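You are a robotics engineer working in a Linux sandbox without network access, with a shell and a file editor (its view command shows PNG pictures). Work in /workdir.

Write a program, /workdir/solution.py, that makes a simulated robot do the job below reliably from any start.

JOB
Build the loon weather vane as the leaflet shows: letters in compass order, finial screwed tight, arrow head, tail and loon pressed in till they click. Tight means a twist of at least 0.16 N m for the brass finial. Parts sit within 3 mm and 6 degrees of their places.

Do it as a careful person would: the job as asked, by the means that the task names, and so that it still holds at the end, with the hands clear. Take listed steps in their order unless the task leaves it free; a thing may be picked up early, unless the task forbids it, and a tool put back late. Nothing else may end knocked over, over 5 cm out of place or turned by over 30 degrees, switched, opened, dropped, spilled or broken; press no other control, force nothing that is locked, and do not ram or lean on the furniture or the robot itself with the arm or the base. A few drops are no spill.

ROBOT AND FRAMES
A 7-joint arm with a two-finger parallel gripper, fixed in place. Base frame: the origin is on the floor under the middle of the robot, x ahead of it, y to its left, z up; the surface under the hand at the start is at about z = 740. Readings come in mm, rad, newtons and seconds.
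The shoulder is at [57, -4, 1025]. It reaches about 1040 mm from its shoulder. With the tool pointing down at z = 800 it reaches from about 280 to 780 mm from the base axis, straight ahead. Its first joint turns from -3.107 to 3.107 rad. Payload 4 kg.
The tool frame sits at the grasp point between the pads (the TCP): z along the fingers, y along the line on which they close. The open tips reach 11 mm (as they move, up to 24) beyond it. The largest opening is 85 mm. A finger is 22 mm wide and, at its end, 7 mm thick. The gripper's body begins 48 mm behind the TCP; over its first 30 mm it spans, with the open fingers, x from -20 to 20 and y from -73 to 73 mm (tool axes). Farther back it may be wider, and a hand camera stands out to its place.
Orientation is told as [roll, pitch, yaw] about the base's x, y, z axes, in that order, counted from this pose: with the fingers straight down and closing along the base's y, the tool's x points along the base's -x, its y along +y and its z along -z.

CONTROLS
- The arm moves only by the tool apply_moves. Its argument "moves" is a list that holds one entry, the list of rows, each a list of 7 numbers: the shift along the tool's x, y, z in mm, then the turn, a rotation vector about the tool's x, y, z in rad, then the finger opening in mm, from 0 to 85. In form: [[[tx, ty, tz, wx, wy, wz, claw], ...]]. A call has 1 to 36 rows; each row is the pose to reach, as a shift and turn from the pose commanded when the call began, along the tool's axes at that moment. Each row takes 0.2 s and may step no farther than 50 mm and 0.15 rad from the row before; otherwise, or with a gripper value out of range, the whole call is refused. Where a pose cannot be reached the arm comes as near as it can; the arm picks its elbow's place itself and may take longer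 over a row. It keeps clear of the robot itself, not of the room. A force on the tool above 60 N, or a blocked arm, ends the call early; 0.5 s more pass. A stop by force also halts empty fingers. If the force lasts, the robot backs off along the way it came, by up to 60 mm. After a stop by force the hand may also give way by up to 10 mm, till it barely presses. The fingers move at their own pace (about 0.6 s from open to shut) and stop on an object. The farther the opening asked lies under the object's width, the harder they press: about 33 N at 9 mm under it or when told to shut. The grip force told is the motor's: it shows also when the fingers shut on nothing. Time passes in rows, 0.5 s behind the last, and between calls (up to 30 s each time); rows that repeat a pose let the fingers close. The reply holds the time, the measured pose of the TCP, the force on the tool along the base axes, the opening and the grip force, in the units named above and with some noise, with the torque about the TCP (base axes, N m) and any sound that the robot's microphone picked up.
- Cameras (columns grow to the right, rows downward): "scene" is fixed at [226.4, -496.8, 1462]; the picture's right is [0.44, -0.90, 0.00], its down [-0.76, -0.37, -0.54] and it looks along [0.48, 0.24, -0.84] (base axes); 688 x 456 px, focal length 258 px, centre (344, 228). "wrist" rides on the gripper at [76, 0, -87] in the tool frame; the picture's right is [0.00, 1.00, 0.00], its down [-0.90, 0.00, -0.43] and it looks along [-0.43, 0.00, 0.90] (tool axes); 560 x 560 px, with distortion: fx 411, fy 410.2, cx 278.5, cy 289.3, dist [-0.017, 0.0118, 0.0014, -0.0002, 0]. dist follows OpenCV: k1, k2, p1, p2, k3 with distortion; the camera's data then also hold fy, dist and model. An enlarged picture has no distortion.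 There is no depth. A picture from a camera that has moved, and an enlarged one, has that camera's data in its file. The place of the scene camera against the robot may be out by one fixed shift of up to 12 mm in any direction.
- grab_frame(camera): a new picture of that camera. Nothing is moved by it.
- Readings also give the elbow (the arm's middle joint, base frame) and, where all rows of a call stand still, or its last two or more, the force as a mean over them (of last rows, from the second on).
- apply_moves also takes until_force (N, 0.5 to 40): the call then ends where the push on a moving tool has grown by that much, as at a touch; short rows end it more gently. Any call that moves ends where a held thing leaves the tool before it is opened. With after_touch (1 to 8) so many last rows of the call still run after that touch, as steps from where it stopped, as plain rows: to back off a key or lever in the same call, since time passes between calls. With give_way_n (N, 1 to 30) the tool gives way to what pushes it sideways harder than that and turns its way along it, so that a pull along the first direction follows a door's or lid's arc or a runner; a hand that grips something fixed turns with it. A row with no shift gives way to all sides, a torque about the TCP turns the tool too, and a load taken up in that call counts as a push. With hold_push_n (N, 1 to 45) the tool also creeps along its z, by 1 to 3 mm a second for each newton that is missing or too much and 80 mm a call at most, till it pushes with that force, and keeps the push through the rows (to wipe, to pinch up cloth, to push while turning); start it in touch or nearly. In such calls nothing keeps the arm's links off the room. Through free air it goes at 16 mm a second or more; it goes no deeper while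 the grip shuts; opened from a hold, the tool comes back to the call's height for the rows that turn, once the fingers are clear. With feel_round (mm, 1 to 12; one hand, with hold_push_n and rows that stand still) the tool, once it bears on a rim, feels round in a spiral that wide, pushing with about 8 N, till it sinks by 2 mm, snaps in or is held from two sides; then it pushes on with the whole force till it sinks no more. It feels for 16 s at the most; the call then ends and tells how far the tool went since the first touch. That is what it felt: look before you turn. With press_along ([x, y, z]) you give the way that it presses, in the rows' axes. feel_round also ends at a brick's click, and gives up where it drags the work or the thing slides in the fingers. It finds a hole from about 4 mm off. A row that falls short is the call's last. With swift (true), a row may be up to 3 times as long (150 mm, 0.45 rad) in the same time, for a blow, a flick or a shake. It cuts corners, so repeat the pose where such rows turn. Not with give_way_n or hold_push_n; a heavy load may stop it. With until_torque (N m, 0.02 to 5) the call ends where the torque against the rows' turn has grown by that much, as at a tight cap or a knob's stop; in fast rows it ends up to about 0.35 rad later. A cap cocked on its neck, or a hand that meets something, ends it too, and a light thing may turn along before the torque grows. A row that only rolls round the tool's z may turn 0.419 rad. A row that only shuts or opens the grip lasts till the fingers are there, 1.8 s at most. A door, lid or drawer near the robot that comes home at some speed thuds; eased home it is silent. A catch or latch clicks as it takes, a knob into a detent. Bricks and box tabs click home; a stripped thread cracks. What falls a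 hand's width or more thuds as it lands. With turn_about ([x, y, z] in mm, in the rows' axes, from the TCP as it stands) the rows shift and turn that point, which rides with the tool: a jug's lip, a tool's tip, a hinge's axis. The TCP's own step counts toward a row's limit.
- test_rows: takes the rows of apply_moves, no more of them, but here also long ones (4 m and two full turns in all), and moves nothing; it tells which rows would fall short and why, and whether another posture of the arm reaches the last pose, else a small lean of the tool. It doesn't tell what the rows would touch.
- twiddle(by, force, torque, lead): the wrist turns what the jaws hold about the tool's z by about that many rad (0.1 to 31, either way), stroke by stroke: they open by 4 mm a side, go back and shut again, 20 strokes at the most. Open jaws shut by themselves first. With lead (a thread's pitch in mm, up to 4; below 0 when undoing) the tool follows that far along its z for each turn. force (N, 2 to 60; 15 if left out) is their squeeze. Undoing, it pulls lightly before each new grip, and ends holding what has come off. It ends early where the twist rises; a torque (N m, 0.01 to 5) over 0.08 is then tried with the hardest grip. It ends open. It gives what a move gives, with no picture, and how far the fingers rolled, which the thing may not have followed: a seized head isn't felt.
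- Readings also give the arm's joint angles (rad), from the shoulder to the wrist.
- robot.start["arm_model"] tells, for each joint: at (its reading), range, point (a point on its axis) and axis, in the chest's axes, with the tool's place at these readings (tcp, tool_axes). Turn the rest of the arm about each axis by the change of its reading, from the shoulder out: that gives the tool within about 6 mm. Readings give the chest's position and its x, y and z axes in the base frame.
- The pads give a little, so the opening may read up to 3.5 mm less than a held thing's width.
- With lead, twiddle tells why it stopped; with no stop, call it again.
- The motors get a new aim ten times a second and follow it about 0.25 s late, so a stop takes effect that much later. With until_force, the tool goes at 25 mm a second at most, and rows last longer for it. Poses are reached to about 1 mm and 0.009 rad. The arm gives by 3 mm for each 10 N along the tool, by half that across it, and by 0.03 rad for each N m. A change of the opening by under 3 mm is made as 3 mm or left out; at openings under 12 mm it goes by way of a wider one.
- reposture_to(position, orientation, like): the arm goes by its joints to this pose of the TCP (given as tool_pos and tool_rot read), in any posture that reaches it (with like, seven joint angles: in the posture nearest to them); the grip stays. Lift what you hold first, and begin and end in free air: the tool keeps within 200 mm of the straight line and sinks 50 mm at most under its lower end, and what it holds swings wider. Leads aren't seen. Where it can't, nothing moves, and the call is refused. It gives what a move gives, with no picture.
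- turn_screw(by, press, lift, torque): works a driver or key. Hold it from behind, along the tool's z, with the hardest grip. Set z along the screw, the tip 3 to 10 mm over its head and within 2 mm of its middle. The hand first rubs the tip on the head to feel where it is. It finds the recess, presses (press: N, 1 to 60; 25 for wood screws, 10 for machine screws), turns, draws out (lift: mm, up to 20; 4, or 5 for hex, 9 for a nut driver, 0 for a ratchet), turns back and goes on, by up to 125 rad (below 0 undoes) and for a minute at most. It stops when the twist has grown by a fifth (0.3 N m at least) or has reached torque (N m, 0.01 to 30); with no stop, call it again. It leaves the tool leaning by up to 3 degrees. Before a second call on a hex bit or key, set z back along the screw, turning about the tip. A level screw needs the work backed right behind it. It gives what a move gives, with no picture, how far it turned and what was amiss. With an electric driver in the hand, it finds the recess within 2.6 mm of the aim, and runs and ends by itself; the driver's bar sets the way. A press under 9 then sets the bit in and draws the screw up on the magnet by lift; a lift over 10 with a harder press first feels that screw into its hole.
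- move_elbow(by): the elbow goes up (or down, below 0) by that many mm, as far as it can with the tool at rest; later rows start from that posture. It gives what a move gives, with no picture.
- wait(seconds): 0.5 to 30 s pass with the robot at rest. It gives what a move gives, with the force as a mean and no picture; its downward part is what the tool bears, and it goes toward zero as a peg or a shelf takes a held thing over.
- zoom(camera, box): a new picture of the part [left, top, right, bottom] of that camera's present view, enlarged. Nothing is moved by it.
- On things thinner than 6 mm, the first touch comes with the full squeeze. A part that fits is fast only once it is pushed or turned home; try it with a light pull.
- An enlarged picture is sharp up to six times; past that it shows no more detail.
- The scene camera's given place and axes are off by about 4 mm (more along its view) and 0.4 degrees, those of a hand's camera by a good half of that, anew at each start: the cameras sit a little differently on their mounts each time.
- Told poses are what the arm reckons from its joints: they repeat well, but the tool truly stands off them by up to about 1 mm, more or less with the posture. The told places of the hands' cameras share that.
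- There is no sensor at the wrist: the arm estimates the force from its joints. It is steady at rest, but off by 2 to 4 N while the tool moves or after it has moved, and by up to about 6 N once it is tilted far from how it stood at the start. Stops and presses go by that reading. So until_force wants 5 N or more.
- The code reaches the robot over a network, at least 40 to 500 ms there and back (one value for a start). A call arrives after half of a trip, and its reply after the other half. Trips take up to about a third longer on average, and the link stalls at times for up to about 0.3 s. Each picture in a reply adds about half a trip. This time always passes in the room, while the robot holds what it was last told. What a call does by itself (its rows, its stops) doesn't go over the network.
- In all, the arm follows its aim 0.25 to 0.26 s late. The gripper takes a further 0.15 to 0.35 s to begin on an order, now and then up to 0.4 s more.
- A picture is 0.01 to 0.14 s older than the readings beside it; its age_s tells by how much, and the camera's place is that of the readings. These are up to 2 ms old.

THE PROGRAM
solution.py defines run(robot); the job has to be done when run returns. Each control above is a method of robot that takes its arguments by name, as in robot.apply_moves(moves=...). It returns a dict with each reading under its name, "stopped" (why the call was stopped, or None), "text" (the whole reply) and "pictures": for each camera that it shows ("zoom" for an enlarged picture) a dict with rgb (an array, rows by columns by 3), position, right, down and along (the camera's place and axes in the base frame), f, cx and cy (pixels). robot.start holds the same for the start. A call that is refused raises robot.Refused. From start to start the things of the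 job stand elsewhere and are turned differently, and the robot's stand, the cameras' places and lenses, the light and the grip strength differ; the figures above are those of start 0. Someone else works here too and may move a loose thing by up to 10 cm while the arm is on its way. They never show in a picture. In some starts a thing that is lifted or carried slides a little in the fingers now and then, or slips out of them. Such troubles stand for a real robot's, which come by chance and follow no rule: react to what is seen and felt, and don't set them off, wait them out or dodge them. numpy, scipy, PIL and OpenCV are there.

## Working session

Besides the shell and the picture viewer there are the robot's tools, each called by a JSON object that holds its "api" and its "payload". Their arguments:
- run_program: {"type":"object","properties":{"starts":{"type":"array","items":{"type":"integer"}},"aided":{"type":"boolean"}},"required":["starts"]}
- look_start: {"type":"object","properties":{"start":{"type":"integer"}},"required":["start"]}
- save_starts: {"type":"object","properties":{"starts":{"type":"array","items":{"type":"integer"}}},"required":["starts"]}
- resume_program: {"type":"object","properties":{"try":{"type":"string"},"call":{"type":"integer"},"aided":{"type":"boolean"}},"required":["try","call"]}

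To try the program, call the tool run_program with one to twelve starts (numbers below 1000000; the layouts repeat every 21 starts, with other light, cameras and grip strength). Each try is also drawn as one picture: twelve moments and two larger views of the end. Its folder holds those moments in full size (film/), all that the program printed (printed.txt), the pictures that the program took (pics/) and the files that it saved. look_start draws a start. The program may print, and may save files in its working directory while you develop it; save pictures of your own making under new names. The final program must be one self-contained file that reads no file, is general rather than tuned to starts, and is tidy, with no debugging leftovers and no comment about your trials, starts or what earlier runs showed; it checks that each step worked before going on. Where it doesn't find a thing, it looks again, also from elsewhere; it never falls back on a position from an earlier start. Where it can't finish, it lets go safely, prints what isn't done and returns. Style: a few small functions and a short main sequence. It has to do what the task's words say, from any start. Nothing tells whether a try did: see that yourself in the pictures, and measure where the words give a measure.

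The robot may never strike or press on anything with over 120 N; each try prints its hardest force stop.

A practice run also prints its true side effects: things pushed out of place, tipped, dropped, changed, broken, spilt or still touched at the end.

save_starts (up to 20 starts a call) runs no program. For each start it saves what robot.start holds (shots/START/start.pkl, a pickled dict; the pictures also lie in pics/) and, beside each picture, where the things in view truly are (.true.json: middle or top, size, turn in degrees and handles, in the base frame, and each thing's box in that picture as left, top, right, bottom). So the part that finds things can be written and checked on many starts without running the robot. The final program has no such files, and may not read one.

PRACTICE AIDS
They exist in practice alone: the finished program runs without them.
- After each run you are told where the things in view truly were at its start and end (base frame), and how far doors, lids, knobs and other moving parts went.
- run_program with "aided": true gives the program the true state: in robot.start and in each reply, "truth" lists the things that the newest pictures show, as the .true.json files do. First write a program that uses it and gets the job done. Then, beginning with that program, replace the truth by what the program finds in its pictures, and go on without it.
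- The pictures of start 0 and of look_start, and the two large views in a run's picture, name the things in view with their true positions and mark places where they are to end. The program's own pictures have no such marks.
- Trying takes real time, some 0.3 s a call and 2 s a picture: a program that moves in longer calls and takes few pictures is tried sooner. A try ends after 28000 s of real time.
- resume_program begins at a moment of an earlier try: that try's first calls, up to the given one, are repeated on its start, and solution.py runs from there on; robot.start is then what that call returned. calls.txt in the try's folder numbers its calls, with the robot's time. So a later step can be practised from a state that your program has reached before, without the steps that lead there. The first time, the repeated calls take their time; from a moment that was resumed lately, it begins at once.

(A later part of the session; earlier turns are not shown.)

```bash
cd /workdir && cat src/d_hand.py src/e_plan.py
```

```text
# ---------------------------------------------------------------- the robot's build

SHOULDER = np.array([60.0, 0.0, 1025.0])
UPPER_ARM, FOREARM, WRIST = 420.8, 314.3, 309.5
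EASY_REACH = 728.0
JOINT_RANGES = np.array([(-2.9, 2.9), (-0.6, 2.1), (0.1, 2.48), (-2.7, 2.7), (0.3, 2.0), (-2.95, 2.95)])
WIDEST, CAMERA_TILT = 85.0, 0.446


def aimed(heading, lean):
    """The tool with its camera towards heading and its fingers leaning that way from straight down."""
    return turn("z", heading) @ turn("y", -lean) @ turn("x", PI)


def azimuth(point):
    return np.arctan2(point[1] - SHOULDER[1], point[0] - SHOULDER[0])


def joints_for(pose):
    """The angles of all joints but the third, which stays at zero so that the elbow is up."""
    wrist = apply(pose, (0, 0, -WRIST)) - SHOULDER
    bend = np.arccos(np.clip((wrist @ wrist - UPPER_ARM ** 2 - FOREARM ** 2) / (2 * UPPER_ARM * FOREARM), -1, 1))
    swing = np.arctan2(wrist[1], wrist[0])
    slope = np.arctan2(np.hypot(*wrist[:2]), wrist[2])
    slope -= np.arctan2(FOREARM * np.sin(bend), UPPER_ARM + FOREARM * np.cos(bend))
    rest = turn("y", -slope - bend) @ turn("z", -swing) @ pose @ turn("z", PI)
    return np.array([swing, slope, bend, -np.arctan2(rest[1, 2], rest[0, 2]), np.arccos(np.clip(rest[2, 2], -1, 1)),
                     -np.arctan2(rest[2, 1], -rest[2, 0])])


def links_at(joints):
    """The poses of the elbow, the wrist and the tool."""
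    elbow = shift(*SHOULDER) @ turn("z", joints[0]) @ turn("y", joints[1]) @ shift(z=UPPER_ARM)
    wrist = elbow @ turn("y", joints[2]) @ shift(z=FOREARM)
    return elbow, wrist, wrist @ turn("z", -joints[3]) @ turn("y", joints[4]) @ turn("z", PI - joints[5]) @ shift(z=WRIST)


def leeway(pose):
    """How far the joints stay from the ends of their ranges; below zero where the pose is out of reach."""
    joints = joints_for(pose)
    return np.minimum(joints - JOINT_RANGES[:, 0], JOINT_RANGES[:, 1] - joints).min()


def tip_at(opening):
    """How far the fingertips, which swing on links, reach beyond the tool's origin."""
    return np.sqrt(57.5 ** 2 - (opening / 2 - 6) ** 2) - 33.5


class Bodies:
    """Convex bodies, each given by points on it."""

    def __init__(self, groups):
        hulls = [ConvexHull(points) for points in groups]
        planes = [np.unique(hull.equations.round(4), axis=0) for hull in hulls]
        self.groups, self.planes = groups, np.concatenate(planes).astype(np.float32)
        self.splits = np.cumsum([len(p) for p in planes[:-1]])
        self.triangles = np.concatenate([hull.points[hull.simplices] for hull in hulls])
        self.corners = np.concatenate([hull.points[hull.vertices] for hull in hulls])

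    def distances(self, points, most):
        near = np.all((points > self.corners.min(0) - most) & (points < self.corners.max(0) + most), axis=1)
        heights = self.planes[:, :3] @ points[near].T.astype(np.float32) + self.planes[:, 3:]
        distances = np.full(len(points), most)
        distances[near] = np.min([body.max(0) for body in np.split(heights, self.splits)], axis=0, initial=most)
        return distances


def corners_of(xs, ys, zs):
    return np.array(list(itertools.product(xs, ys, zs)), float)


@functools.lru_cache(maxsize=None)
def fingers_at(opening, shut=None):
    """The fingers at this opening, with the room that their pads sweep in closing to shut."""
    y, tip = opening / 2, tip_at(opening)
    pad = [corners_of((-x, x), (gap / 2, gap / 2 + 7.5), (tip_at(gap) - 37.5, tip_at(gap) - back))
           for gap in (opening, shut or opening) for x, back in ((11, 2.8), (8.2, 0))]
    finger = [np.concatenate(pad),
              corners_of((-8, 8), (y + 6, y + 13), (tip - 40, tip - 8)),
              np.r_[corners_of((-14, 14), (y + 1, y + 14), (tip - 39,)), corners_of((-14, 14), (y + 32,), (tip - 48,)),
                    corners_of((-20, 20), (7, 20), (-80,)), corners_of((-14, 14), (69,), (tip - 82, tip - 106))]]
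    return Bodies(finger + [points * (1, -1, 1) for points in finger])


@functools.lru_cache(maxsize=None)
def hand_at(opening, shut=None):
    palm = np.r_[corners_of((-20, 20), (-30, 30), (-60,)), lathe([(40, -95), (40, -140)], 8).reshape(-1, 3)]
    camera = apply(shift(76, 0, -87) @ turn("y", -CAMERA_TILT), corners_of((-15, 15), (-15, 15), (-32, 1)))
    fittings = [corners_of((0, 72), (-8, 8), (-126, -102)), corners_of((-60, 0), (-18, 18), (-130, -80)),
                corners_of((0, 76), (-47, 47), (-175, -138))]
    wrist = lathe([(49, -135), (49, -360)], 8).reshape(-1, 3)
    return Bodies(fingers_at(opening, shut).groups + fittings + [palm, camera, wrist])


def finger_pads(opening):
    """The two pads, each a rubber face on a metal plate, for finding the camera's place on the hand."""
    arc, tip = np.linspace(0, PI / 2, 6), tip_at(opening)
    side = np.r_[[(11, tip - 37.5)], np.c_[6.2 + 4.8 * np.cos(arc), tip - 4.8 + 4.8 * np.sin(arc)]]
    return Shape([plate(np.r_[side, side[::-1] * (-1, 1)], thickness) + (0, way * (opening / 2 + y), 0)
                  for way in (-1, 1) for thickness, y in ((1.5, 0.75), (5, 4))])


# ---------------------------------------------------------------- choosing grasps and routes

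FINGER_ROOM, RELEASE_ROOM, STANDOFF, LIFT, RETREAT = 14, 8, 75, 35, 40


def solids(things, without=None):
    """The shape and pose of each thing on the table."""
    return [(SHAPES[name.split(":")[0]], pose) for name, pose in things.items() if name not in (without, "table")]


class Obstacles:
    """The things that have been seen, the table's top, and the wall and fence beyond the table's edges."""

    def __init__(self, things, without=None):
        clouds = [np.full((1, 3), 1e4)] + [apply(pose, shape.points) for shape, pose in solids(things, without)]
        self.points, self.firsts = np.concatenate(clouds), np.cumsum([0] + [len(cloud) for cloud in clouds[:-1]])
        self.to_table = inverse(things["table"])

    def room_gaps(self, tool, bodies):
        """How near the bodies come to the wall, the fence and the table's top."""
        corners = apply(self.to_table @ tool, bodies.corners)
        return np.r_[np.array(TABLE_SIZE) / 2 - corners[:, :2].max(0), corners[:, 2].min()]

    def gaps(self, tool, bodies, most=30.0):
        """How near the bodies and the forearm come to each obstacle; the last is the table's top."""
        distances = bodies.distances(apply(inverse(tool), self.points), most)
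        along = apply(inverse(links_at(joints_for(tool))[1]), self.points)
        along[:, 2] -= np.clip(along[:, 2], -FOREARM, 0)
        distances = np.minimum(distances, np.sqrt(np.einsum("ij,ij->i", along, along)) - 55)
        return np.r_[np.minimum.reduceat(distances, self.firsts), self.room_gaps(tool, bodies)]

    def strain(self, tools, bodies):
        """A cost for the arm's posture at these poses; infinite where one is out of reach or outside the room."""
        if self.room_gaps(tools[0], bodies).min() < 1.4 or leeway(tools[0]) <= 0:
            return np.inf
        spare = min(leeway(tool) for tool in tools)
        return max(1 - spare / 0.4, 0) ** 2 if spare > 0 else np.inf

    def crowding(self, tools, bodies):
        """A cost for how near to things these poses are; infinite where one touches something."""
        gaps = np.inf
        for tool in tools:
            gaps = np.minimum(gaps, self.gaps(tool, bodies))
            if gaps.min() < 1.0:
                return np.inf
        return np.sum(np.maximum(1 - gaps[:-1] / 25, 0) ** 3)

    def easiest(self, options, bodies, limit=np.inf):
        """The cost and the choice of the easiest option; each is a choice, its own cost and the poses it needs."""
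        best = limit, None
        options = [(cost + self.strain(tools, bodies), choice, tools) for choice, cost, tools in options]
        for cost, choice, tools in sorted(options, key=lambda option: option[0]):
            if cost < best[0]:
                best = min(best, (cost + self.crowding(tools, bodies), choice), key=lambda option: option[0])
        return best


@dataclass
class Pinch:
    """Where the pads may take a part: the hand comes from these headings, best with this lean and depth of grip."""
    width: int
    point: tuple
    headings: tuple
    lean: float = 0.0
    depth: float = 17.0
    cost: float = 0.0
    slant: float = 0.0
    corners: tuple = (0,)


@dataclass
class Grasp:
    tool: np.ndarray
    width: int
    cost: float


FACES, EDGES, CORNERS = (0, PI), (PI / 2, -PI / 2), (-8, 0, 8)


def by_edges(width, x, z, slant=0.0, cost=3.0):
    """A pinch across a flat part's outline, for which a corner of the pads will do."""
    return Pinch(width, (x, 0, z), EDGES, 0.6, 6, cost, slant, CORNERS)


def calipers(name):
    """Pinches between opposite points of a flat part's outline, for getting it out of a tight spot."""
    points, pinches = np.unique(SHAPES[name].points[:, ::2].round(), axis=0), []
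    for slant in np.arange(2, 11) * PI / 12:
        way, across = np.array([np.cos(slant), -np.sin(slant)]), np.array([np.sin(slant), np.cos(slant)])
        along = points @ way
        pairs = itertools.product(points[along < along.min() + 1.5], points[along > along.max() - 1.5])
        a, b = min(pairs, key=lambda pair: abs((pair[1] - pair[0]) @ across))
        if abs((b - a) @ across) < 8 and np.ptp(along) < 77:
            pinches.append(by_edges(round(np.ptp(along)), *(a + b) / 2, slant, 5))
    return pinches


def askew(z, depth, widths):
    """Pinches of a lying round part that close more and more along its axis; widths are given by slant."""
    return [Pinch(width, (0, 0, z), EDGES, 1.2, depth, 3, slant) for slant, width in widths.items()]


PINCHES = {
    "large ball": [Pinch(53, (0, 0, 25.5), (0,), 0.7, 11), *askew(25.5, 11, {0.5: 53, 1.05: 59, PI / 2: 51})],
    "cross": [Pinch(10, (x, 0, 12), FACES, 0, 10, x / 80) for x in (30, 48, 66)],
    **{name: [Pinch(8, (0, 0, 28), FACES), by_edges(width, 0, z), by_edges(12, 0, -9, 0, 5), *calipers(name)]
       for name, width, z in (("N", 34, 36), ("E", 34, 43), ("S", 34, 43), ("W", 46, 44))},
    "small ball": [Pinch(37, (0, 0, 17.5), (0,), 0.5, 11), *askew(17.5, 11, {0.5: 37, 1.05: 42, PI / 2: 35})],
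    "sleeve": [Pinch(20, (0, 0, 26), (0,), 0.4), Pinch(20, (0, 0, 26), (0,), 0.7, 10, 1.5, 0, CORNERS),
               by_edges(41, 0, 20.5, PI / 2)],
    "shaft": [*(Pinch(8, (x, 0, 11), FACES, 0, 8.5) for x in (-29, 29)),
              Pinch(24, (0, 0, 23), tuple(np.arange(8) * PI / 4), 0, 6, 2.5, 0, CORNERS),
              *(by_edges(10, x, 10, PI / 2) for x in (-29, 29))],
    "ring": [Pinch(22, (0, 0, 7), (0,), 0, 5.5), Pinch(22, (0, 0, 4.5), (0,), 0.6, 5, 2, 0, CORNERS)],
    "finial": [Pinch(27, (0, 0, 21), (0,)), *askew(23, 11, {PI / 2: 46})],
    "tail": [Pinch(10, (0, 0, 6), FACES, 0, 4.5), Pinch(8, (-26, 0, 3), FACES, 0, 12, 2),
             by_edges(75, -28.5, 9), *calipers("tail")],
    "loon": [Pinch(12, (0, 0, 20), FACES, 0, 11), by_edges(74, -9, 14), by_edges(19, -22, 17, PI / 2), *calipers("loon")],
    "head": [Pinch(10, (0, 0, 6), FACES, 0, 4.5), Pinch(8, (25, 0, -2), FACES, 0, 10, 2),
             by_edges(65, 23, 1.5, 0.245), *calipers("head")],
}


@functools.lru_cache(maxsize=None)
def grasps_of(name):
    """The grasps that leave the hand clear of the part itself, the best first."""
    grasps, leans = [], np.arange(-23, 25) * PI / 24
    for pinch in PINCHES[name]:
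        hand = hand_at(min(pinch.width + RELEASE_ROOM, WIDEST))
        for heading, lean, corner, share in itertools.product(pinch.headings, leans, pinch.corners, (1, 0.85, 0.7, 0.5)):
            tool = shift(*pinch.point) @ turn("y", pinch.slant) @ aimed(heading, lean)
            tool = tool @ shift(corner, 0, share * pinch.depth - tip_at(pinch.width))
            cost = pinch.cost + 0.5 * abs(lean - pinch.lean) + np.clip(-lean, 0, 1) + 1.2 * (1 - share)
            if hand.distances(apply(inverse(tool), SHAPES[name].points), 5.0).min() > 0:
                grasps.append(Grasp(tool, pinch.width, cost))
    return sorted(grasps, key=lambda grasp: grasp.cost)


def backed_off(tool, distance):
    return tool @ shift(z=-distance)


def handy(poses, grasp):
    """The poses, each with its tool and a cost, in which the fingers come from above and close about level."""
    tools = np.array(poses) @ grasp.tool
    return [(poses[k], tools[k], 3 * abs(tools[k, 2, 1]))
            for k in np.flatnonzero((tools[:, 2, 2] < 0.15) & (np.abs(tools[:, 2, 1]) < 0.55))]


def picking(obstacles, poses, grasp, limit=np.inf):
    """The cost of taking a part with this grasp, and the best of its alike poses to take it by."""
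    options = [(pose, cost, [tool, backed_off(tool, 30), backed_off(tool, STANDOFF), shift(z=LIFT) @ tool])
               for pose, tool, cost in handy(poses, grasp)]
    return obstacles.easiest(options, hand_at(min(grasp.width + FINGER_ROOM, WIDEST), grasp.width), limit)


def placing(obstacles, seats, grasp, rise, limit=np.inf):
    """The cost of lowering a part by rise with this grasp and letting go, and the best of the seats for it."""
    options = [(seat, cost, [shift(z=z) @ tool for z in np.linspace(0, rise, 2 + int(rise / 50))]
                + [backed_off(tool, RETREAT / 2), backed_off(tool, RETREAT)]) for seat, tool, cost in handy(seats, grasp)]
    return obstacles.easiest(options, hand_at(min(grasp.width + RELEASE_ROOM, WIDEST), grasp.width), limit)


@dataclass
class Move:
    """How a part is taken from the pose in which it lies and brought to one of the seats."""
    cost: float
    grasp: Grasp
    pose: np.ndarray
    seats: list


def lying_alike(name, pose):
    """The poses in which the part looks the same, also end for end."""
    poses = turned_alike(name, pose)
    if name in ROUND and name != "finial" and not upright(pose):
        poses += turned_alike(name, pose @ shift(z=2 * SHAPES[name].middle[2]) @ turn("x", PI))
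    return poses


def choose_move(things, name, seats, rise, grasps=None):
    """The easiest move that lowers the part by rise onto one of the seats, if there is any."""
    obstacles, poses, best = Obstacles(things, name), lying_alike(name, things[name]), None
    for grasp in grasps or grasps_of(name):
        limit = (best.cost if best else np.inf) - grasp.cost
        if limit <= 0:
            break
        taking, pose = picking(obstacles, poses, grasp, limit) if handy(seats, grasp) else (np.inf, None)
        if pose is not None:
            setting, seat = placing(obstacles, seats, grasp, rise, limit - taking)
            if seat is not None:
                best = Move(grasp.cost + taking + setting, grasp, pose, seats)
    return best


def free_places(things, name):
    """The places on the table that are in easy reach and farthest from all things."""
    points = Obstacles(things, name).points
    spots = grid_on(things["table"], TABLE_SIZE[0] / 2 - 70, TABLE_SIZE[1] / 2 - 120, 20).reshape(-1, 3)
    room = cKDTree(points[:, :2]).query(spots[:, :2])[0]
    needed = np.linalg.norm(SHAPES[name].corners[:, :2], axis=1).max() + 15
    merit = np.minimum(room, needed + 80) - 0.25 * np.abs(np.linalg.norm((spots - SHOULDER)[:, :2], axis=1) - 560)
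    places = []
    for spot in spots[room > needed][np.argsort(-merit[room > needed])]:
        if len(places) < 3 and all(np.linalg.norm(spot - place) > 150 for place in places):
            places.append(spot)
    return places


def standing_stops(things, name, places):
    """The poses in which a part can be left upright: well into a stand where it has room, else at the places."""
    if name not in STANDS:
        return [shift(*place) @ turn("z", k * PI / 6) for place in places for k in range(max(12 // TURNS.get(name, 1), 1))]
    others = Obstacles({key: pose for key, pose in things.items() if ":" not in key}, name).points
    stops = [pose @ shift(z=5) @ turn("z", yaw) for key, pose in things.items() if key.startswith(STANDS[name])
             for yaw in (0, PI)]
    return [stop for stop in stops if Bodies([apply(stop, SHAPES[name].corners)]).distances(others, 9.0).min() > 4]


def choose_detour(things, name, goes_on):
    """A move that stands the part up so that goes_on(things) holds, or else lays it down so that this can follow."""
    obstacles, poses = Obstacles(things, name), lying_alike(name, things[name])
    grasps = [grasp for grasp in grasps_of(name) if picking(obstacles, poses, grasp)[1] is not None]
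    places = free_places(things, name)
    standing = (stop for stop in standing_stops(things, name, places) if goes_on({**things, name: stop}))
    standing = list(itertools.islice(standing, 6))
    for stop in standing if grasps else ():
        move = choose_move(things, name, turned_alike(name, stop), 25, grasps)
        if move:
            return move
    as_it_lies = shift(*-middle_of(name, things[name])[:2]) @ things[name]
    as_it_lies = shift(z=-apply(as_it_lies, SHAPES[name].corners)[:, 2].min()) @ as_it_lies
    standing = [seat for stop in standing for seat in turned_alike(name, stop)]
    for place, k in itertools.product(places if grasps else (), (0, 6, 3, 9, 1, 7, 4, 10, 2, 8, 5, 11)):
        stop = shift(*place) @ turn("z", k * PI / 6) @ as_it_lies
        later, move = {**things, name: stop}, choose_move(things, name, lying_alike(name, stop), 25, grasps)
        if move and (standing and choose_move(later, name, standing, 25) or goes_on(later)):
            return move
    raise Setback(f"the {name} lies where no grasp leads on")


def between(start, goal, step=45.0, angle=0.14):
    """The poses of a straight move, without its start."""
    change = untwist(inverse(start) @ goal)
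    count = int(max(np.linalg.norm(change[:3]) / step, np.linalg.norm(change[3:]) / angle)) + 1
    return [start @ twist(change * k / count) for k in range(1, count + 1)]


def raised(tool, height):
    """The pose lifted to this height, then drawn in and tilted as far as the reach and the joints demand."""
    tool = shift(z=max(height - tool[2, 3], 0)) @ tool
    wrist = apply(tool, (0, 0, -WRIST)) - SHOULDER
    excess = np.hypot(*wrist[:2]) - np.sqrt(EASY_REACH ** 2 - wrist[2] ** 2)
    joints = joints_for(shift(*-max(excess, 0) * unit(wrist[:2])) @ tool)
    return links_at(np.clip(joints, *JOINT_RANGES.T))[2]


def climb(tool, height):
    return [raised(tool, z) for z in np.linspace(tool[2, 3], height, 2 + int(abs(height - tool[2, 3]) / 35))[1:]
            if z > tool[2, 3]]


def sweep(start, goal):
    """The poses of a move in which all joints turn evenly, with both ends."""
    first, last = joints_for(start), joints_for(goal)
    for count in itertools.count(int(np.abs(last - first).max() / 0.14) + 2):
        tools = [links_at(joints)[2] for joints in np.linspace(first, last, count)]
        if all(len(between(a, b)) == 1 for a, b in zip(tools, tools[1:])):
            return tools


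def shortfall(obstacles, bodies, tools, wanted):
    return max(np.max(wanted - obstacles.gaps(tool, bodies)) for tool in tools)


def way_out(obstacles, bodies, tool, wanted):
    """The shortest retreat, along the fingers or level, after which the way up is clear; it begins at the tool."""
    ways, retreats = [-tool[:3, 2]] + [turn("z", k * PI / 4)[:3, 0] for k in range(8)], []
    for steps, way in [(0, UP), *itertools.product((2, 4, 6, 9), ways)]:
        retreat = [shift(*20 * step * way) @ tool for step in range(steps + 1)]
        if steps == 0 or leeway(retreat[-1]) > 0:
            retreats.append((shortfall(obstacles, bodies, retreat + climb(retreat[-1], TABLE_TOP + 330), wanted), retreat))
            if retreats[-1][0] <= 0:
                break
    return min(retreats, key=lambda retreat: retreat[0])[1]


def find_route(obstacles, bodies, start, goal):
    """The lowest way out, up, across and down that keeps clear of everything, or else the clearest one."""
    wanted = np.minimum(np.minimum(obstacles.gaps(start, bodies), obstacles.gaps(goal, bodies)) - 1, 25)
    if np.linalg.norm(start[:3, 3] - goal[:3, 3]) < 120 and shortfall(obstacles, bodies, sweep(start, goal), wanted) <= 0:
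        return sweep(start, goal)[1:]
    ends, routes = [way_out(obstacles, bodies, tool, np.minimum(wanted, 8)) for tool in (start, goal)], []
    for height in TABLE_TOP + np.arange(6, 13) * 35:
        up, down = [end + climb(end[-1], height) for end in ends]
        route = up[1:-1] + sweep(up[-1], down[-1]) + down[-2::-1]
        routes.append((shortfall(obstacles, bodies, route, wanted), route))
        if routes[-1][0] <= 0:
            break
    route = min(routes, key=lambda route: route[0])[1]
    if shortfall(obstacles, bodies, route, np.minimum(wanted, 3)) > 0:
        raise Setback("no clear way for the arm")
    return route
```

```bash
cd /workdir && cat src/f_arm.py src/g_find.py
```

```text
# ---------------------------------------------------------------- the robot

def camera_of(picture):
    pose = shift(*picture["position"])
    pose[:3, :3] = Rotation.from_matrix(np.array([picture[k] for k in ("right", "down", "along")]).T).as_matrix()
    return pose


class Arm:
    """The robot, with what it knows of the things around it and of the part in its fingers."""

    def __init__(self, robot):
        self.robot, self.reading, self.opening, self.sounds = robot, robot.start, WIDEST, ""
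        self.lens = robot.start["pictures"]["wrist"]
        self.mount = inverse(self.tool) @ camera_of(self.lens)
        self.things, self.lost, self.fallen, self.built, self.north = {}, {}, set(), [], None
        self.held, self.in_hand, self.tracing = None, None, None

    @property
    def tool(self):
        pose = shift(*self.reading["tool_pos"])
        pose[:3, :3] = Rotation.from_euler("xyz", self.reading["tool_rot"]).as_matrix()
        return pose @ turn("y", PI)

    @property
    def width(self):
        return self.reading["grip_width"]

    def note(self, name, pose):
        """Takes in a thing's new pose; what is built on it moves along."""
        for part in self.built:
            if name in (HOSTS[part], "mast"):
                self.things[part] = pose @ inverse(self.things[name]) @ self.things[part]
        self.things[name] = pose

    def find(self, name, pose):
        """Takes in where a lost thing is, and with a part that stands in a holder, where that is."""
        del self.lost[name]
        self.note(name, pose)
        if name in STANDS and upright(pose):
            self.things[f"{STANDS[name]}:{name}"] = shift(*pose[:3, 3]) @ turn("z", yaw_of(pose))

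    def lose(self, name, fallen=False):
        """Notes that a thing has to be looked for, and where it was last."""
        self.lost[name] = middle_of(name, self.things[name] if name == "mast" else self.things.pop(name))
        if fallen:
            self.fallen.add(name)

    def command(self, control, **arguments):
        """Gives a command; tells whether it ran to its end."""
        self.reading = getattr(self.robot, control)(**arguments)
        self.sounds += self.reading.get("heard") or ""
        if self.held:
            self.things[self.held] = self.tool @ self.in_hand
            if self.width < 3:
                name, self.held = self.held, None
                self.lose(name, fallen=True)
                raise Setback(f"the {name} slipped out of the fingers")
        return not self.reading["stopped"]

    def follow(self, tools, **options):
        """Moves through these poses and comes to rest; tells whether the last was reached without a stop."""
        tools = [step for a, b in zip([self.tool] + tools, tools) for step in between(a, b, 48, 0.145)] + tools[-1:] * 3
        for first in range(0, len(tools), 36):
            start, part = tools[first - 1] if first else self.tool, tools[first:first + 36]
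            rows = [[*untwist(inverse(start) @ tool), self.opening] for tool in part]
            if not self.command("apply_moves", moves=[np.array(rows).tolist()], **options):
                self.command("wait", seconds=0.6)
                return False
            if np.linalg.norm(self.tool[:3, 3] - part[-1][:3, 3]) > 12 or angle_between(self.tool, part[-1]) > 0.08:
                return False
        return True

    def slide(self, goal, step=45.0, **options):
        return self.follow(between(self.tool, goal, step), **options)

    def settle(self, goal, tolerance=0.5):
        """Goes to a nearby pose and creeps up on what friction leaves of the way."""
        for share in (1, 0.7, 0.6, 0.5):
            error = untwist(inverse(self.tool) @ goal)
            if np.linalg.norm(error[:3]) < tolerance and np.linalg.norm(error[3:]) < 0.01:
                return
            self.slide(self.tool @ twist(share * error), 20)

    def bodies(self):
        hand = hand_at(round(self.width))
        return Bodies(hand.groups + [apply(self.in_hand, SHAPES[self.held].points)]) if self.held else hand

    def travel(self, goal):
        if self.twisted():
            self.rise()
        if not self.follow(find_route(Obstacles(self.things, self.held), self.bodies(), self.tool, goal)):
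            raise Setback("the arm stopped on its way")
        self.raise_elbow()

    def twisted(self):
        """Tells whether the arm has drifted far from the posture that the plans assume."""
        return np.abs(self.reading["joint angles"] - np.insert(joints_for(self.tool), 2, 0.0)).max() > 1.3

    def raise_elbow(self):
        if np.linalg.norm(self.reading["elbow"] - links_at(joints_for(self.tool))[0][:3, 3]) > 80:
            self.command("move_elbow", by=200)
            self.command("wait", seconds=0.5)

    def rise(self):
        """Goes up into free air and there takes the posture that the plans assume."""
        obstacles, bodies = Obstacles(self.things, self.held), self.bodies()
        way = way_out(obstacles, bodies, self.tool, np.minimum(obstacles.gaps(self.tool, bodies) - 1, 8))
        self.follow(way + climb(way[-1], TABLE_TOP + 420))
        self.raise_elbow()
        if self.twisted() and self.tool[2, 3] > TABLE_TOP + 340:
            goal = raised(self.tool, TABLE_TOP + 420)
            angles = Rotation.from_matrix((goal @ turn("y", PI))[:3, :3]).as_euler("xyz")
            self.command("reposture_to", position=goal[:3, 3].tolist(), orientation=angles.tolist(),
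                         like=np.insert(joints_for(goal), 2, 0.0).tolist())

    def grip(self, opening):
        self.opening = min(opening, WIDEST)
        self.command("apply_moves", moves=[[[0, 0, 0, 0, 0, 0, self.opening]] * 2])

    def expected_view(self, tool):
        """The hand's camera with the tool at this pose, for planning what to look at."""
        return View(self.lens["rgb"], tool @ self.mount, self.lens["f"], (self.lens["cx"], self.lens["cy"]))

    def zoom(self, box):
        picture = self.robot.zoom(camera="wrist", box=box.tolist())["pictures"]["zoom"]
        return View(picture["rgb"], self.tool @ self.mount, picture["f"], (picture["cx"] - 0.5, picture["cy"] - 0.5))

    def look(self, point, size, name=None):
        """An enlarged picture of size mm around a point, which knows what may hide the thing of this name."""
        whole = self.expected_view(self.tool)
        side = len(whole.rgb)
        half = np.clip(whole.scale(point) * size / 2, side / 12, side / 2)
        middle = np.clip(whole.project(point), half, side - half)
        view = self.zoom(np.clip(np.r_[middle - half, middle + half], 0, side))
        if name:
            view.focus, view.depth = point, size
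            view.screens = np.concatenate([self.screens(name), self.hand_screens(self.tool, name != self.held)])
        return view

    def screens(self, without):
        """The triangles of all things but one, and but the one in the hand."""
        others = {name: pose for name, pose in self.things.items() if name != self.held}
        return np.concatenate([np.empty((0, 3, 3))] + [apply(pose, shape.triangles) for shape, pose in solids(others, without)])

    def hand_screens(self, tool, with_part=True):
        part = [apply(self.in_hand, SHAPES[self.held].triangles)] if self.held and with_part else []
        return apply(tool, np.concatenate([fingers_at(round(self.width)).triangles] + part))

    def calibrate(self):
        """Finds the camera's true place on the hand from its view of the open pads."""
        tool, pads = self.tool, finger_pads(self.width)
        views = [self.look(apply(tool, (3, y, -3)), 55) for y in (-45, 45)]
        pose, share = fit(pads, tool, views, (5, 5, 5, 0, 0, 0), tool)
        for _ in range(2):
            pose, share = fine_fit(pads, pose, views, np.array([3, 3, 3, 0.01, 0.01, 0.01]), tool)
        if share > 0.7:
            self.mount = inverse(pose) @ tool @ self.mount
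        return share > 0.7


# ---------------------------------------------------------------- finding things

def table_colours(view):
    """Where the picture shows the table's light wood and where the blue strips on its ends."""
    hue, saturation, value = cv2.split(cv2.cvtColor(cv2.blur(view.rgb, (3, 3)) / np.float32(255), cv2.COLOR_RGB2HSV))
    wood = (hue > 28) & (hue < 60) & (saturation > 0.18)
    wood &= value > 0.55 * np.percentile(value * wood, 98)
    return np.dstack([wood, (hue > 190) & (hue < 235) & (saturation > 0.18)]).astype(np.float32)


def find_table(views):
    """The pose of the table's top: x points away from the robot, y to the end that stands at the wall."""
    cell, half = 10, np.array(TABLE_SIZE) / 2
    x, y = np.abs(grid_on(np.eye(4), *(half // cell * cell + 50), cell)[..., :2]).transpose(2, 0, 1)
    top = (x < half[0]) & (y < half[1])
    strips = top & (y > half[1] - 44)
    pattern = np.dstack([np.where(top & ~strips, 1, -2), np.where(strips, 5, -1)]).astype(np.float32)
    ground = grid_on(shift(z=TABLE_TOP), 1500, 1500, cell)
    seen = sum(view.shows(ground)[..., None] * (sample(table_colours(view), view.project(ground)) - np.float32([0.3, 0.1]))
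               for view in views)
    trials = []
    for yaw in np.radians(np.arange(-60, 61, 1.0)):
        grid = grid_on(turn("z", yaw) @ shift(700, 0, TABLE_TOP), 700, 1200, cell)
        scores = cv2.matchTemplate(sample(seen, (grid[..., 1::-1] + 1500) / cell), pattern, cv2.TM_CCORR)
        middle = np.unravel_index(scores.argmax(), scores.shape) + np.array(x.shape) // 2
        trials.append((scores.max(), shift(*grid[tuple(middle)]) @ turn("z", yaw)))
    return max(trials, key=lambda trial: trial[0])[1]


def ramp(values, zero, one):
    return np.clip((values - zero) / (one - zero), 0, 1)


def cover(groups, size):
    """A mask of the convex hulls of these groups of pixels."""
    mask = np.zeros(size, np.uint8)
    for group in filter(len, groups):
        corners = np.clip(group.reshape(-1, 2) * 16, -1e7, 1e7).astype(np.int32)
        cv2.fillConvexPoly(mask, cv2.convexHull(corners), 1, shift=4)
    return mask


class Overview:
    """The table's part of a view, sorted into materials by how its colours differ from the wood's."""

    def __init__(self, view, table):
        self.view, self.size = view, view.rgb.shape[:2]
        self.open, between_strips = self.area(table, 20), self.area(table, 70)
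        self.open[self.behind(view.screens)] = 0
        tone = np.log(cv2.GaussianBlur(view.rgb.astype(np.float32), (0, 0), 1) + 8)
        tone = np.dstack([tone[..., 0] - tone[..., 1], tone[..., 2] - tone[..., 1], tone[..., 1]])
        wood, strips = cv2.split(table_colours(view))
        self.wood = np.mean(wood * self.open)
        red, blue, light = cv2.split(tone - (np.median(tone[wood * self.open > 0], axis=0) if self.wood else 0))
        grey = ramp(blue, 0.08, 0.18) * ramp(red, 0.12, 0.04)
        grey *= np.maximum(between_strips, 1 - cv2.dilate(strips, np.ones((7, 7))))
        redness = ramp(red + 0.55 * blue, -0.03, 0.05)
        self.glare = ramp(light, 0.08, 0.16) * ramp(blue, 0.0, 0.06)
        self.materials = {"iron": grey * ramp(light, -0.2, -0.4), "white": grey * ramp(light, -0.45, -0.25),
                          "copper": ramp(red, 0.14, 0.28) * redness, "brass": ramp(blue, -0.2, -0.4) * (1 - redness)}

    def area(self, table, end_margin):
        spots = grid_on(table, TABLE_SIZE[0] / 2, TABLE_SIZE[1] / 2 - end_margin, 4)
        return cover([self.view.project(spots[self.view.shows(spots, -30)])], self.size).astype(np.float32)

    def behind(self, triangles):
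        return cv2.dilate(cover(self.view.project(triangles), self.size), np.ones((9, 9))) > 0

    def blank(self, name, pose):
        """Leaves a known thing out; of the mast, on whose plate a part may lie, only its own colours."""
        for mask in (self.materials["iron"], self.glare) if name == "mast" else (self.open,):
            mask[self.behind(apply(pose, SHAPES[name].triangles))] = 0

    def seen(self, material, points):
        """For each point, how much it looks like the material and whether it is in sight."""
        pixels = self.view.project(points)
        sight = sample(self.open * (1 - self.glare * (material != "white")), pixels) * self.view.shows(points, 0)
        return np.dstack([sample(self.materials[material], pixels) * sight, sight]).astype(np.float32)


MATERIALS = {"iron": ("mast", "cross", "shaft", "loon"), "copper": ("large ball", "small ball", "tail", "head"),
             "brass": ("finial", "sleeve", *"NESW"), "white": ("leaflet", "ring")}
MATERIAL_OF = {name: material for material, names in MATERIALS.items() for name in names}


class Silhouette:
    """The pieces of a part that have its material, lying on the table in one of the ways it can."""

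    def __init__(self, name, rest):
        pieces = SHAPES[name].pieces[:2 if name == "mast" else None]
        if name == "ring":
            pieces = [np.roll(pieces[0], k, axis=1)[:, :5] for k in range(0, 32, 4)]
        pieces = [apply(rest, piece).reshape(-1, 3) for piece in pieces]
        corners = np.concatenate(pieces)
        self.middle = (corners.min(0) + corners.max(0)) / 2
        self.pieces, self.rest = [piece - self.middle for piece in pieces], shift(*-self.middle) @ rest
        self.radius = np.linalg.norm(corners - self.middle, axis=1).max()
        self.material, self.cell = MATERIAL_OF[name], max(1.4, self.radius / 42)
        self.half = int(1.25 * self.radius / self.cell) + 4
        period = 2 * PI / (TURNS.get(name, 1) if upright(rest) else 1)
        self.yaws = np.arange(0, period - 0.01, 0.27 if self.radius < 50 else 0.15)
        if name in ("shaft", "leaflet"):
            self.yaws = np.arange(0, period, 0.08) if name == "shaft" else np.arange(-5, 6) * 0.06

    def mask(self, eye, yaw):
        """The shadow that it casts on the level of its middle when lit from eye, which is told from there."""
        pieces = [apply(turn("z", yaw), piece) for piece in self.pieces]
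        flat = [eye + (piece - eye) * eye[2] / np.maximum(eye[2] - piece[:, 2:], 20) for piece in pieces]
        side = 2 * self.half + 1
        mask = cover([3 * (piece[:, 1::-1] / self.cell + self.half) + 1 for piece in flat], (3 * side, 3 * side))
        return cv2.resize(mask.astype(np.float32), (side, side), interpolation=cv2.INTER_AREA)

    def spots(self, overviews, table):
        """The places where most of its material shows."""
        grid = grid_on(table @ shift(z=self.middle[2]), *np.array(TABLE_SIZE) / 2, 4)
        seen = sum(overview.seen(self.material, grid) for overview in overviews)
        likeness = seen[..., 0] / np.maximum(seen[..., 1], 1)
        blur = 0.1 * self.cell * np.sqrt(self.mask(np.array([0, 300, 600]), 0).sum())
        amount = cv2.GaussianBlur(likeness, (0, 0), blur) - cv2.GaussianBlur(likeness, (0, 0), 2.2 * blur)
        peaks = (amount == cv2.dilate(amount, np.ones((9, 9)))) & (amount > 0.005)
        return grid[peaks][np.argsort(-amount[peaks])[:16]]

    def match(self, overviews, spot):
        """Its overlap with its material in the pictures where that is largest near spot, and that pose."""
        steps = int(0.7 * self.radius / self.cell)
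        grid = grid_on(shift(*spot), *[(self.half + steps) * self.cell] * 2, self.cell)
        sights = {}
        for overview in overviews:
            if overview.view.shows(grid[::8, ::8]).any():
                eye = tuple(overview.view.eye - spot)
                sights[eye] = sights.get(eye, 0) + overview.seen(self.material, grid)
        size = [fft.next_fast_len(len(grid), True)] * 2
        sights = {eye: fft.rfft2(seen.transpose(2, 0, 1), size) for eye, seen in sights.items()}
        best = 0.0, shift(*spot) @ self.rest
        for yaw in self.yaws if sights else ():
            common, total = 0, 0
            for eye, (likeness, sight) in sights.items():
                mask = self.mask(np.array(eye), yaw)
                inside, halo = fft.rfft2(np.stack([mask, cv2.dilate(mask, np.ones((7, 7))) - mask]), size).conj()
                common, total = common + likeness * inside, total + sight * inside + likeness * halo
            common, total = fft.irfft2(np.stack([common, total]), size)[:, :2 * steps + 1, :2 * steps + 1]
            overlap = common / (total + 0.25 * mask.sum())
            if overlap.max() > best[0]:
                offset = (np.array(np.unravel_index(overlap.argmax(), overlap.shape)) - steps) * self.cell
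                best = overlap.max(), shift(*spot) @ shift(*offset) @ turn("z", yaw) @ self.rest
        return best


def matches(overviews, table, name, rests):
    """The likely poses of a part, each with a score from its colour and its edges."""
    shape, rough, found = SHAPES[name], [], []
    for rest in rests:
        silhouette = Silhouette(name, rest)
        rough += [silhouette.match(overviews, spot) for spot in silhouette.spots(overviews, table)]
    rough.sort(key=lambda match: -match[0])
    for overlap, pose in [match for match in rough[:8] if match[0] > max(0.15, 0.6 * rough[0][0])]:
        views = [overview.view for overview in overviews if overview.view.shows(apply(pose, shape.points), 10).any()]
        for yaw in (0,) if name in (*TURNS, "leaflet") and upright(pose) else (0, PI):
            turned = nudged(pose, shift(*apply(pose, shape.middle)), (0, 0, 0, 0, 0, yaw))
            reach = 30 if name == "leaflet" else 7
            turned, share = fit(shape, turned, views, (reach, reach, 0, 0, 0, 0.13 if shape.radius < 100 else 0.06), tries=1)
            found.append((overlap * share, name, turned))
    return found


def lying(name, tilt):
    """The part tilted like this and resting on the table."""
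    return shift(z=-apply(tilt, SHAPES[name].corners)[:, 2].min()) @ tilt


def on_edges(name):
    """The ways in which a flat part can stand on a long side of its outline."""
    hull = ConvexHull(SHAPES[name].corners[:, ::2].round(1))
    return [lying(name, turn("y", np.arctan2(x, -z))) for (x, z, _), ends in zip(hull.equations, hull.points[hull.simplices])
            if np.linalg.norm(ends[1] - ends[0]) > 28]


def rests(name, fallen):
    """The ways in which a thing is laid out, and those in which it may lie after a fall."""
    on_side = [lying(name, turn("x", way * PI / 2)) for way in (1, -1)]
    if name in STANDS:
        sag = shift(z=0.4) @ turn("y", 0.045) if name == "head" else np.eye(4)
        return [shift(z=-SHAPES[STANDS[name]].corners[:, 2].min()) @ sag] + (on_side + on_edges(name)) * fallen
    if name == "finial":
        return on_side[:1] + [np.eye(4)] * fallen
    return [np.eye(4)] + on_side[:{"ring": 0, "cross": 0, "shaft": 2}.get(name, 1)] * fallen


def best_of(found, least):
    """The best poses such that no two things share a name or a place."""
    poses = {}
    for score, name, pose in sorted(found, key=lambda match: -match[0]):
        apart = all(np.linalg.norm(middle_of(name, pose) - middle_of(*other)) > 24 for other in poses.items())
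        if score > least and apart and name not in poses:
            poses[name] = pose
    return poses


def lookout(point):
    """A pose high up from which the hand's camera looks out at this point of the table."""
    reach = np.linalg.norm((point - SHOULDER)[:2])
    radius = np.clip(reach - 200, 380, 520)
    lean = CAMERA_TILT + np.arctan2(reach - radius + 15, 560)
    return shift(*SHOULDER[:2], TABLE_TOP + 450) @ turn("z", azimuth(point)) @ shift(radius) @ aimed(0, lean)


def viewing(arm, point, heading, slant, distance):
    """The tool's pose in which the camera looks at a point, slanting from straight down towards heading."""
    tool = aimed(heading, CAMERA_TILT + slant)
    return shift(*point - apply(tool @ arm.mount, (0, 0, distance))) @ tool


def scan_from(arm, tool):
    """Goes to a lookout and takes enlarged pictures of all that it shows of the table."""
    arm.travel(tool)
    whole, views = arm.expected_view(arm.tool), []
    pixels = whole.project(grid_on(arm.things["table"], *np.array(TABLE_SIZE) / 2 + 40, 20))
    for corner in itertools.product(range(3), repeat=2):
        tile = len(whole.rgb) / 3 * np.r_[corner, np.add(corner, 1)]
        if np.all((pixels > tile[:2]) & (pixels < tile[2:]), axis=-1).sum() > 20:
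            views.append(arm.zoom(tile))
            views[-1].screens = arm.hand_screens(arm.tool)
    return views


def searching(arm):
    """Yields lookouts, each showing most of what has been seen least, first near where the lost things were."""
    table, screens, options = arm.things["table"], arm.screens(None), []
    cells = grid_on(table @ shift(z=10), *np.array(TABLE_SIZE) / 2 - 15, 30).reshape(-1, 3)
    wanted = 0.003 + sum(np.exp(-np.linalg.norm((cells - place)[:, :2], axis=1) / 90) for place in arm.lost.values())
    for spot, heading, slant in itertools.product(grid_on(table, 240, 480, 160).reshape(-1, 3), range(6), (-0.4, 0.15, 0.55)):
        tool = viewing(arm, spot, azimuth(spot) + heading * PI / 3, slant, 520)
        if Obstacles({"table": table}).strain([tool], arm.bodies()) < 0.2:
            view = arm.expected_view(tool)
            shown = view.shows(cells, 25) & (np.linalg.norm(cells - view.eye, axis=1) < 680)
            shown[shown] = ~hidden(view, cells[shown], np.concatenate([screens, arm.hand_screens(tool)]))
            options.append((tool, view.eye, shown))
    while options:
        tool, eye, shown = max(options, key=lambda option: wanted @ option[2])
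        wanted = np.where(shown, 0.25, 1) * wanted
        options = [option for option in options if np.linalg.norm(option[1] - eye) > 130]
        yield tool


def side_view(arm, name, elsewhere=False):
    """The easiest pose from which the camera has a clear, slanting view of a part."""
    pose, options = arm.things[name], []
    middle, points, screens = middle_of(name, pose), apply(pose, SHAPES[name].points[::7]), arm.screens(name)
    joints, eye = joints_for(arm.tool), arm.expected_view(arm.tool).eye
    for heading, slant in itertools.product(np.arange(18) * PI / 9, (-0.95, -0.75, -0.45, 0.4, 0.6, 0.8)):
        tool = viewing(arm, middle, heading, slant, 280)
        view = arm.expected_view(tool)
        if leeway(tool) > 0 and np.linalg.norm(view.eye - eye) > 150 * elsewhere:
            blocked = hidden(view, points, np.concatenate([screens, arm.hand_screens(tool)])).mean()
            sight = unit(view.eye - middle) @ pose[:3, :3]
            facing = np.hypot(*sight[:2]) if name in TURNS else abs(sight[1])
            options.append((tool, 4 * (blocked + 1 - facing) + 0.15 * np.abs(joints_for(tool) - joints).max(), [tool]))
    tool = Obstacles(arm.things, arm.held).easiest(options, arm.bodies())[1]
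    if tool is None:
        raise Setback(f"found no view of the {name}")
    return tool


def look_closer(arm, name, poses, lost):
    """Scores the likely poses of a part, and of the lost letters that it might be, by pictures from the side."""
    middle, views, found = middle_of(name, poses[0]), [], []
    for look in range(1 + (name in arm.fallen)):
        arm.travel(side_view(arm, name, elsewhere=look > 0))
        views.append(arm.look(middle, 2 * SHAPES[name].radius + 35, name))
    names = [other for other in "NESW" if other in lost] if name in "NESW" and upright(poses[0]) else [name]
    for other, pose, yaw in itertools.product(names, poses, (0, PI)):
        pose = nudged(pose, shift(*middle_of(name, pose)), (0, 0, 0, 0, 0, yaw))
        frame = shift(*middle_of(name, pose)) @ turn("z", yaw_of(pose))
        pose, share = fit(SHAPES[other], pose, views, (8, 8, 0, 0, 0, 0.13), frame, 2)
        found.append((share, other, pose))
    found.sort(key=lambda match: -match[0])
    for share, other, pose in found[:4] if name in arm.fallen and found[0][0] < 0.66 else ():
        pose, share = fit(SHAPES[other], shift(z=6) @ pose, views, (6, 6, 9, 0.38, 0.38, 0.13))
        found.append((share - 0.06, other, pose))
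    return found


def find_parts(overviews, table, wanted, least):
    """The likely poses, best first, of things that are given with the ways they may rest.

    Each find is blanked out, which uncovers the less plain ones.
    """
    poses, new = {}, True
    while new:
        found = [match for name in wanted if name not in poses for match in matches(overviews, table, name, wanted[name])]
        new = best_of(found, max([least] + [0.45 * match[0] for match in found]))
        for name, best in new.items():
            poses[name] = [best]
            for _, other, pose in sorted(found, key=lambda match: -match[0]):
                if other == name and np.linalg.norm(middle_of(name, pose) - middle_of(name, best)) < 24:
                    poses[name] += [pose] * all(np.abs(pose[2, :3] - known[2, :3]).max() > 0.1 for known in poses[name])
            for overview in overviews:
                overview.blank(name, best)
    return poses


def find_lost(arm, views):
    """Finds what these pictures show of the lost things, and looks closer where a pose doesn't show from afar."""
    table, lost = arm.things["table"], set(arm.lost)
    overviews = [overview for overview in (Overview(view, table) for view in views) if overview.wood > 0.03]
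    for name, overview in itertools.product(arm.things.keys() & SHAPES.keys() - lost - {arm.held}, overviews):
        overview.blank(name, arm.things[name])
    furniture = {"leaflet": [turn("z", yaw_of(table) - PI / 2)], "mast": [np.eye(4)]}
    for name, poses in find_parts(overviews, table, {name: furniture[name] for name in furniture if name in lost}, 0.04).items():
        known = arm.things.get(name, np.eye(4))
        arm.find(name, min(turned_alike(name, poses[0]), key=lambda pose: angle_between(pose, known)))
    finds = find_parts(overviews, table, {name: rests(name, name in arm.fallen) for name in ORDER if name in lost}, 0.12)
    arm.things.update({name: poses[0] for name, poses in finds.items()})
    unsure = [name for name in finds if name in (*arm.fallen, *STANDS, "shaft", "finial")]
    try:
        found = [match for name in sorted(unsure, key=lambda name: azimuth(arm.things[name][:3, 3]))
                 for match in look_closer(arm, name, finds[name], lost)]
    finally:
        sure = {name: pose for name, pose in ((name, arm.things.pop(name)) for name in finds) if name not in unsure}
    for name, pose in {**sure, **best_of(found, 0.47)}.items():
        backwards = name == "W" and upright(pose) and pose[:3, 0] @ table[:3, 1] > 0
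        arm.find(name, pose @ turn("z", PI * backwards))


def survey(arm):
    """Finds the table, the leaflet, the mast and the parts from four lookouts along the table."""
    table = arm.things["table"]
    places = [apply(table, (-110, y, 0)) for y in (-450, -150, 150, 450)]
    places.sort(key=lambda place: -place[1] * apply(inverse(table), arm.tool[:3, 3])[1])
    views = [view for place in places for view in scan_from(arm, lookout(place))]
    arm.things["table"] = find_table(views)
    find_lost(arm, views)


def search(arm):
    """Looks for the lost things from one place after another; what doesn't show up may have fallen over."""
    if not arm.held:
        arm.grip(WIDEST)
    lookouts = searching(arm)
    for _ in range(5):
        find_lost(arm, [view for tool in itertools.islice(lookouts, 2) for view in scan_from(arm, tool)])
        arm.fallen.update(arm.lost)
        if not arm.lost:
            return
    raise Setback("can't find the " + " and the ".join(arm.lost))
```

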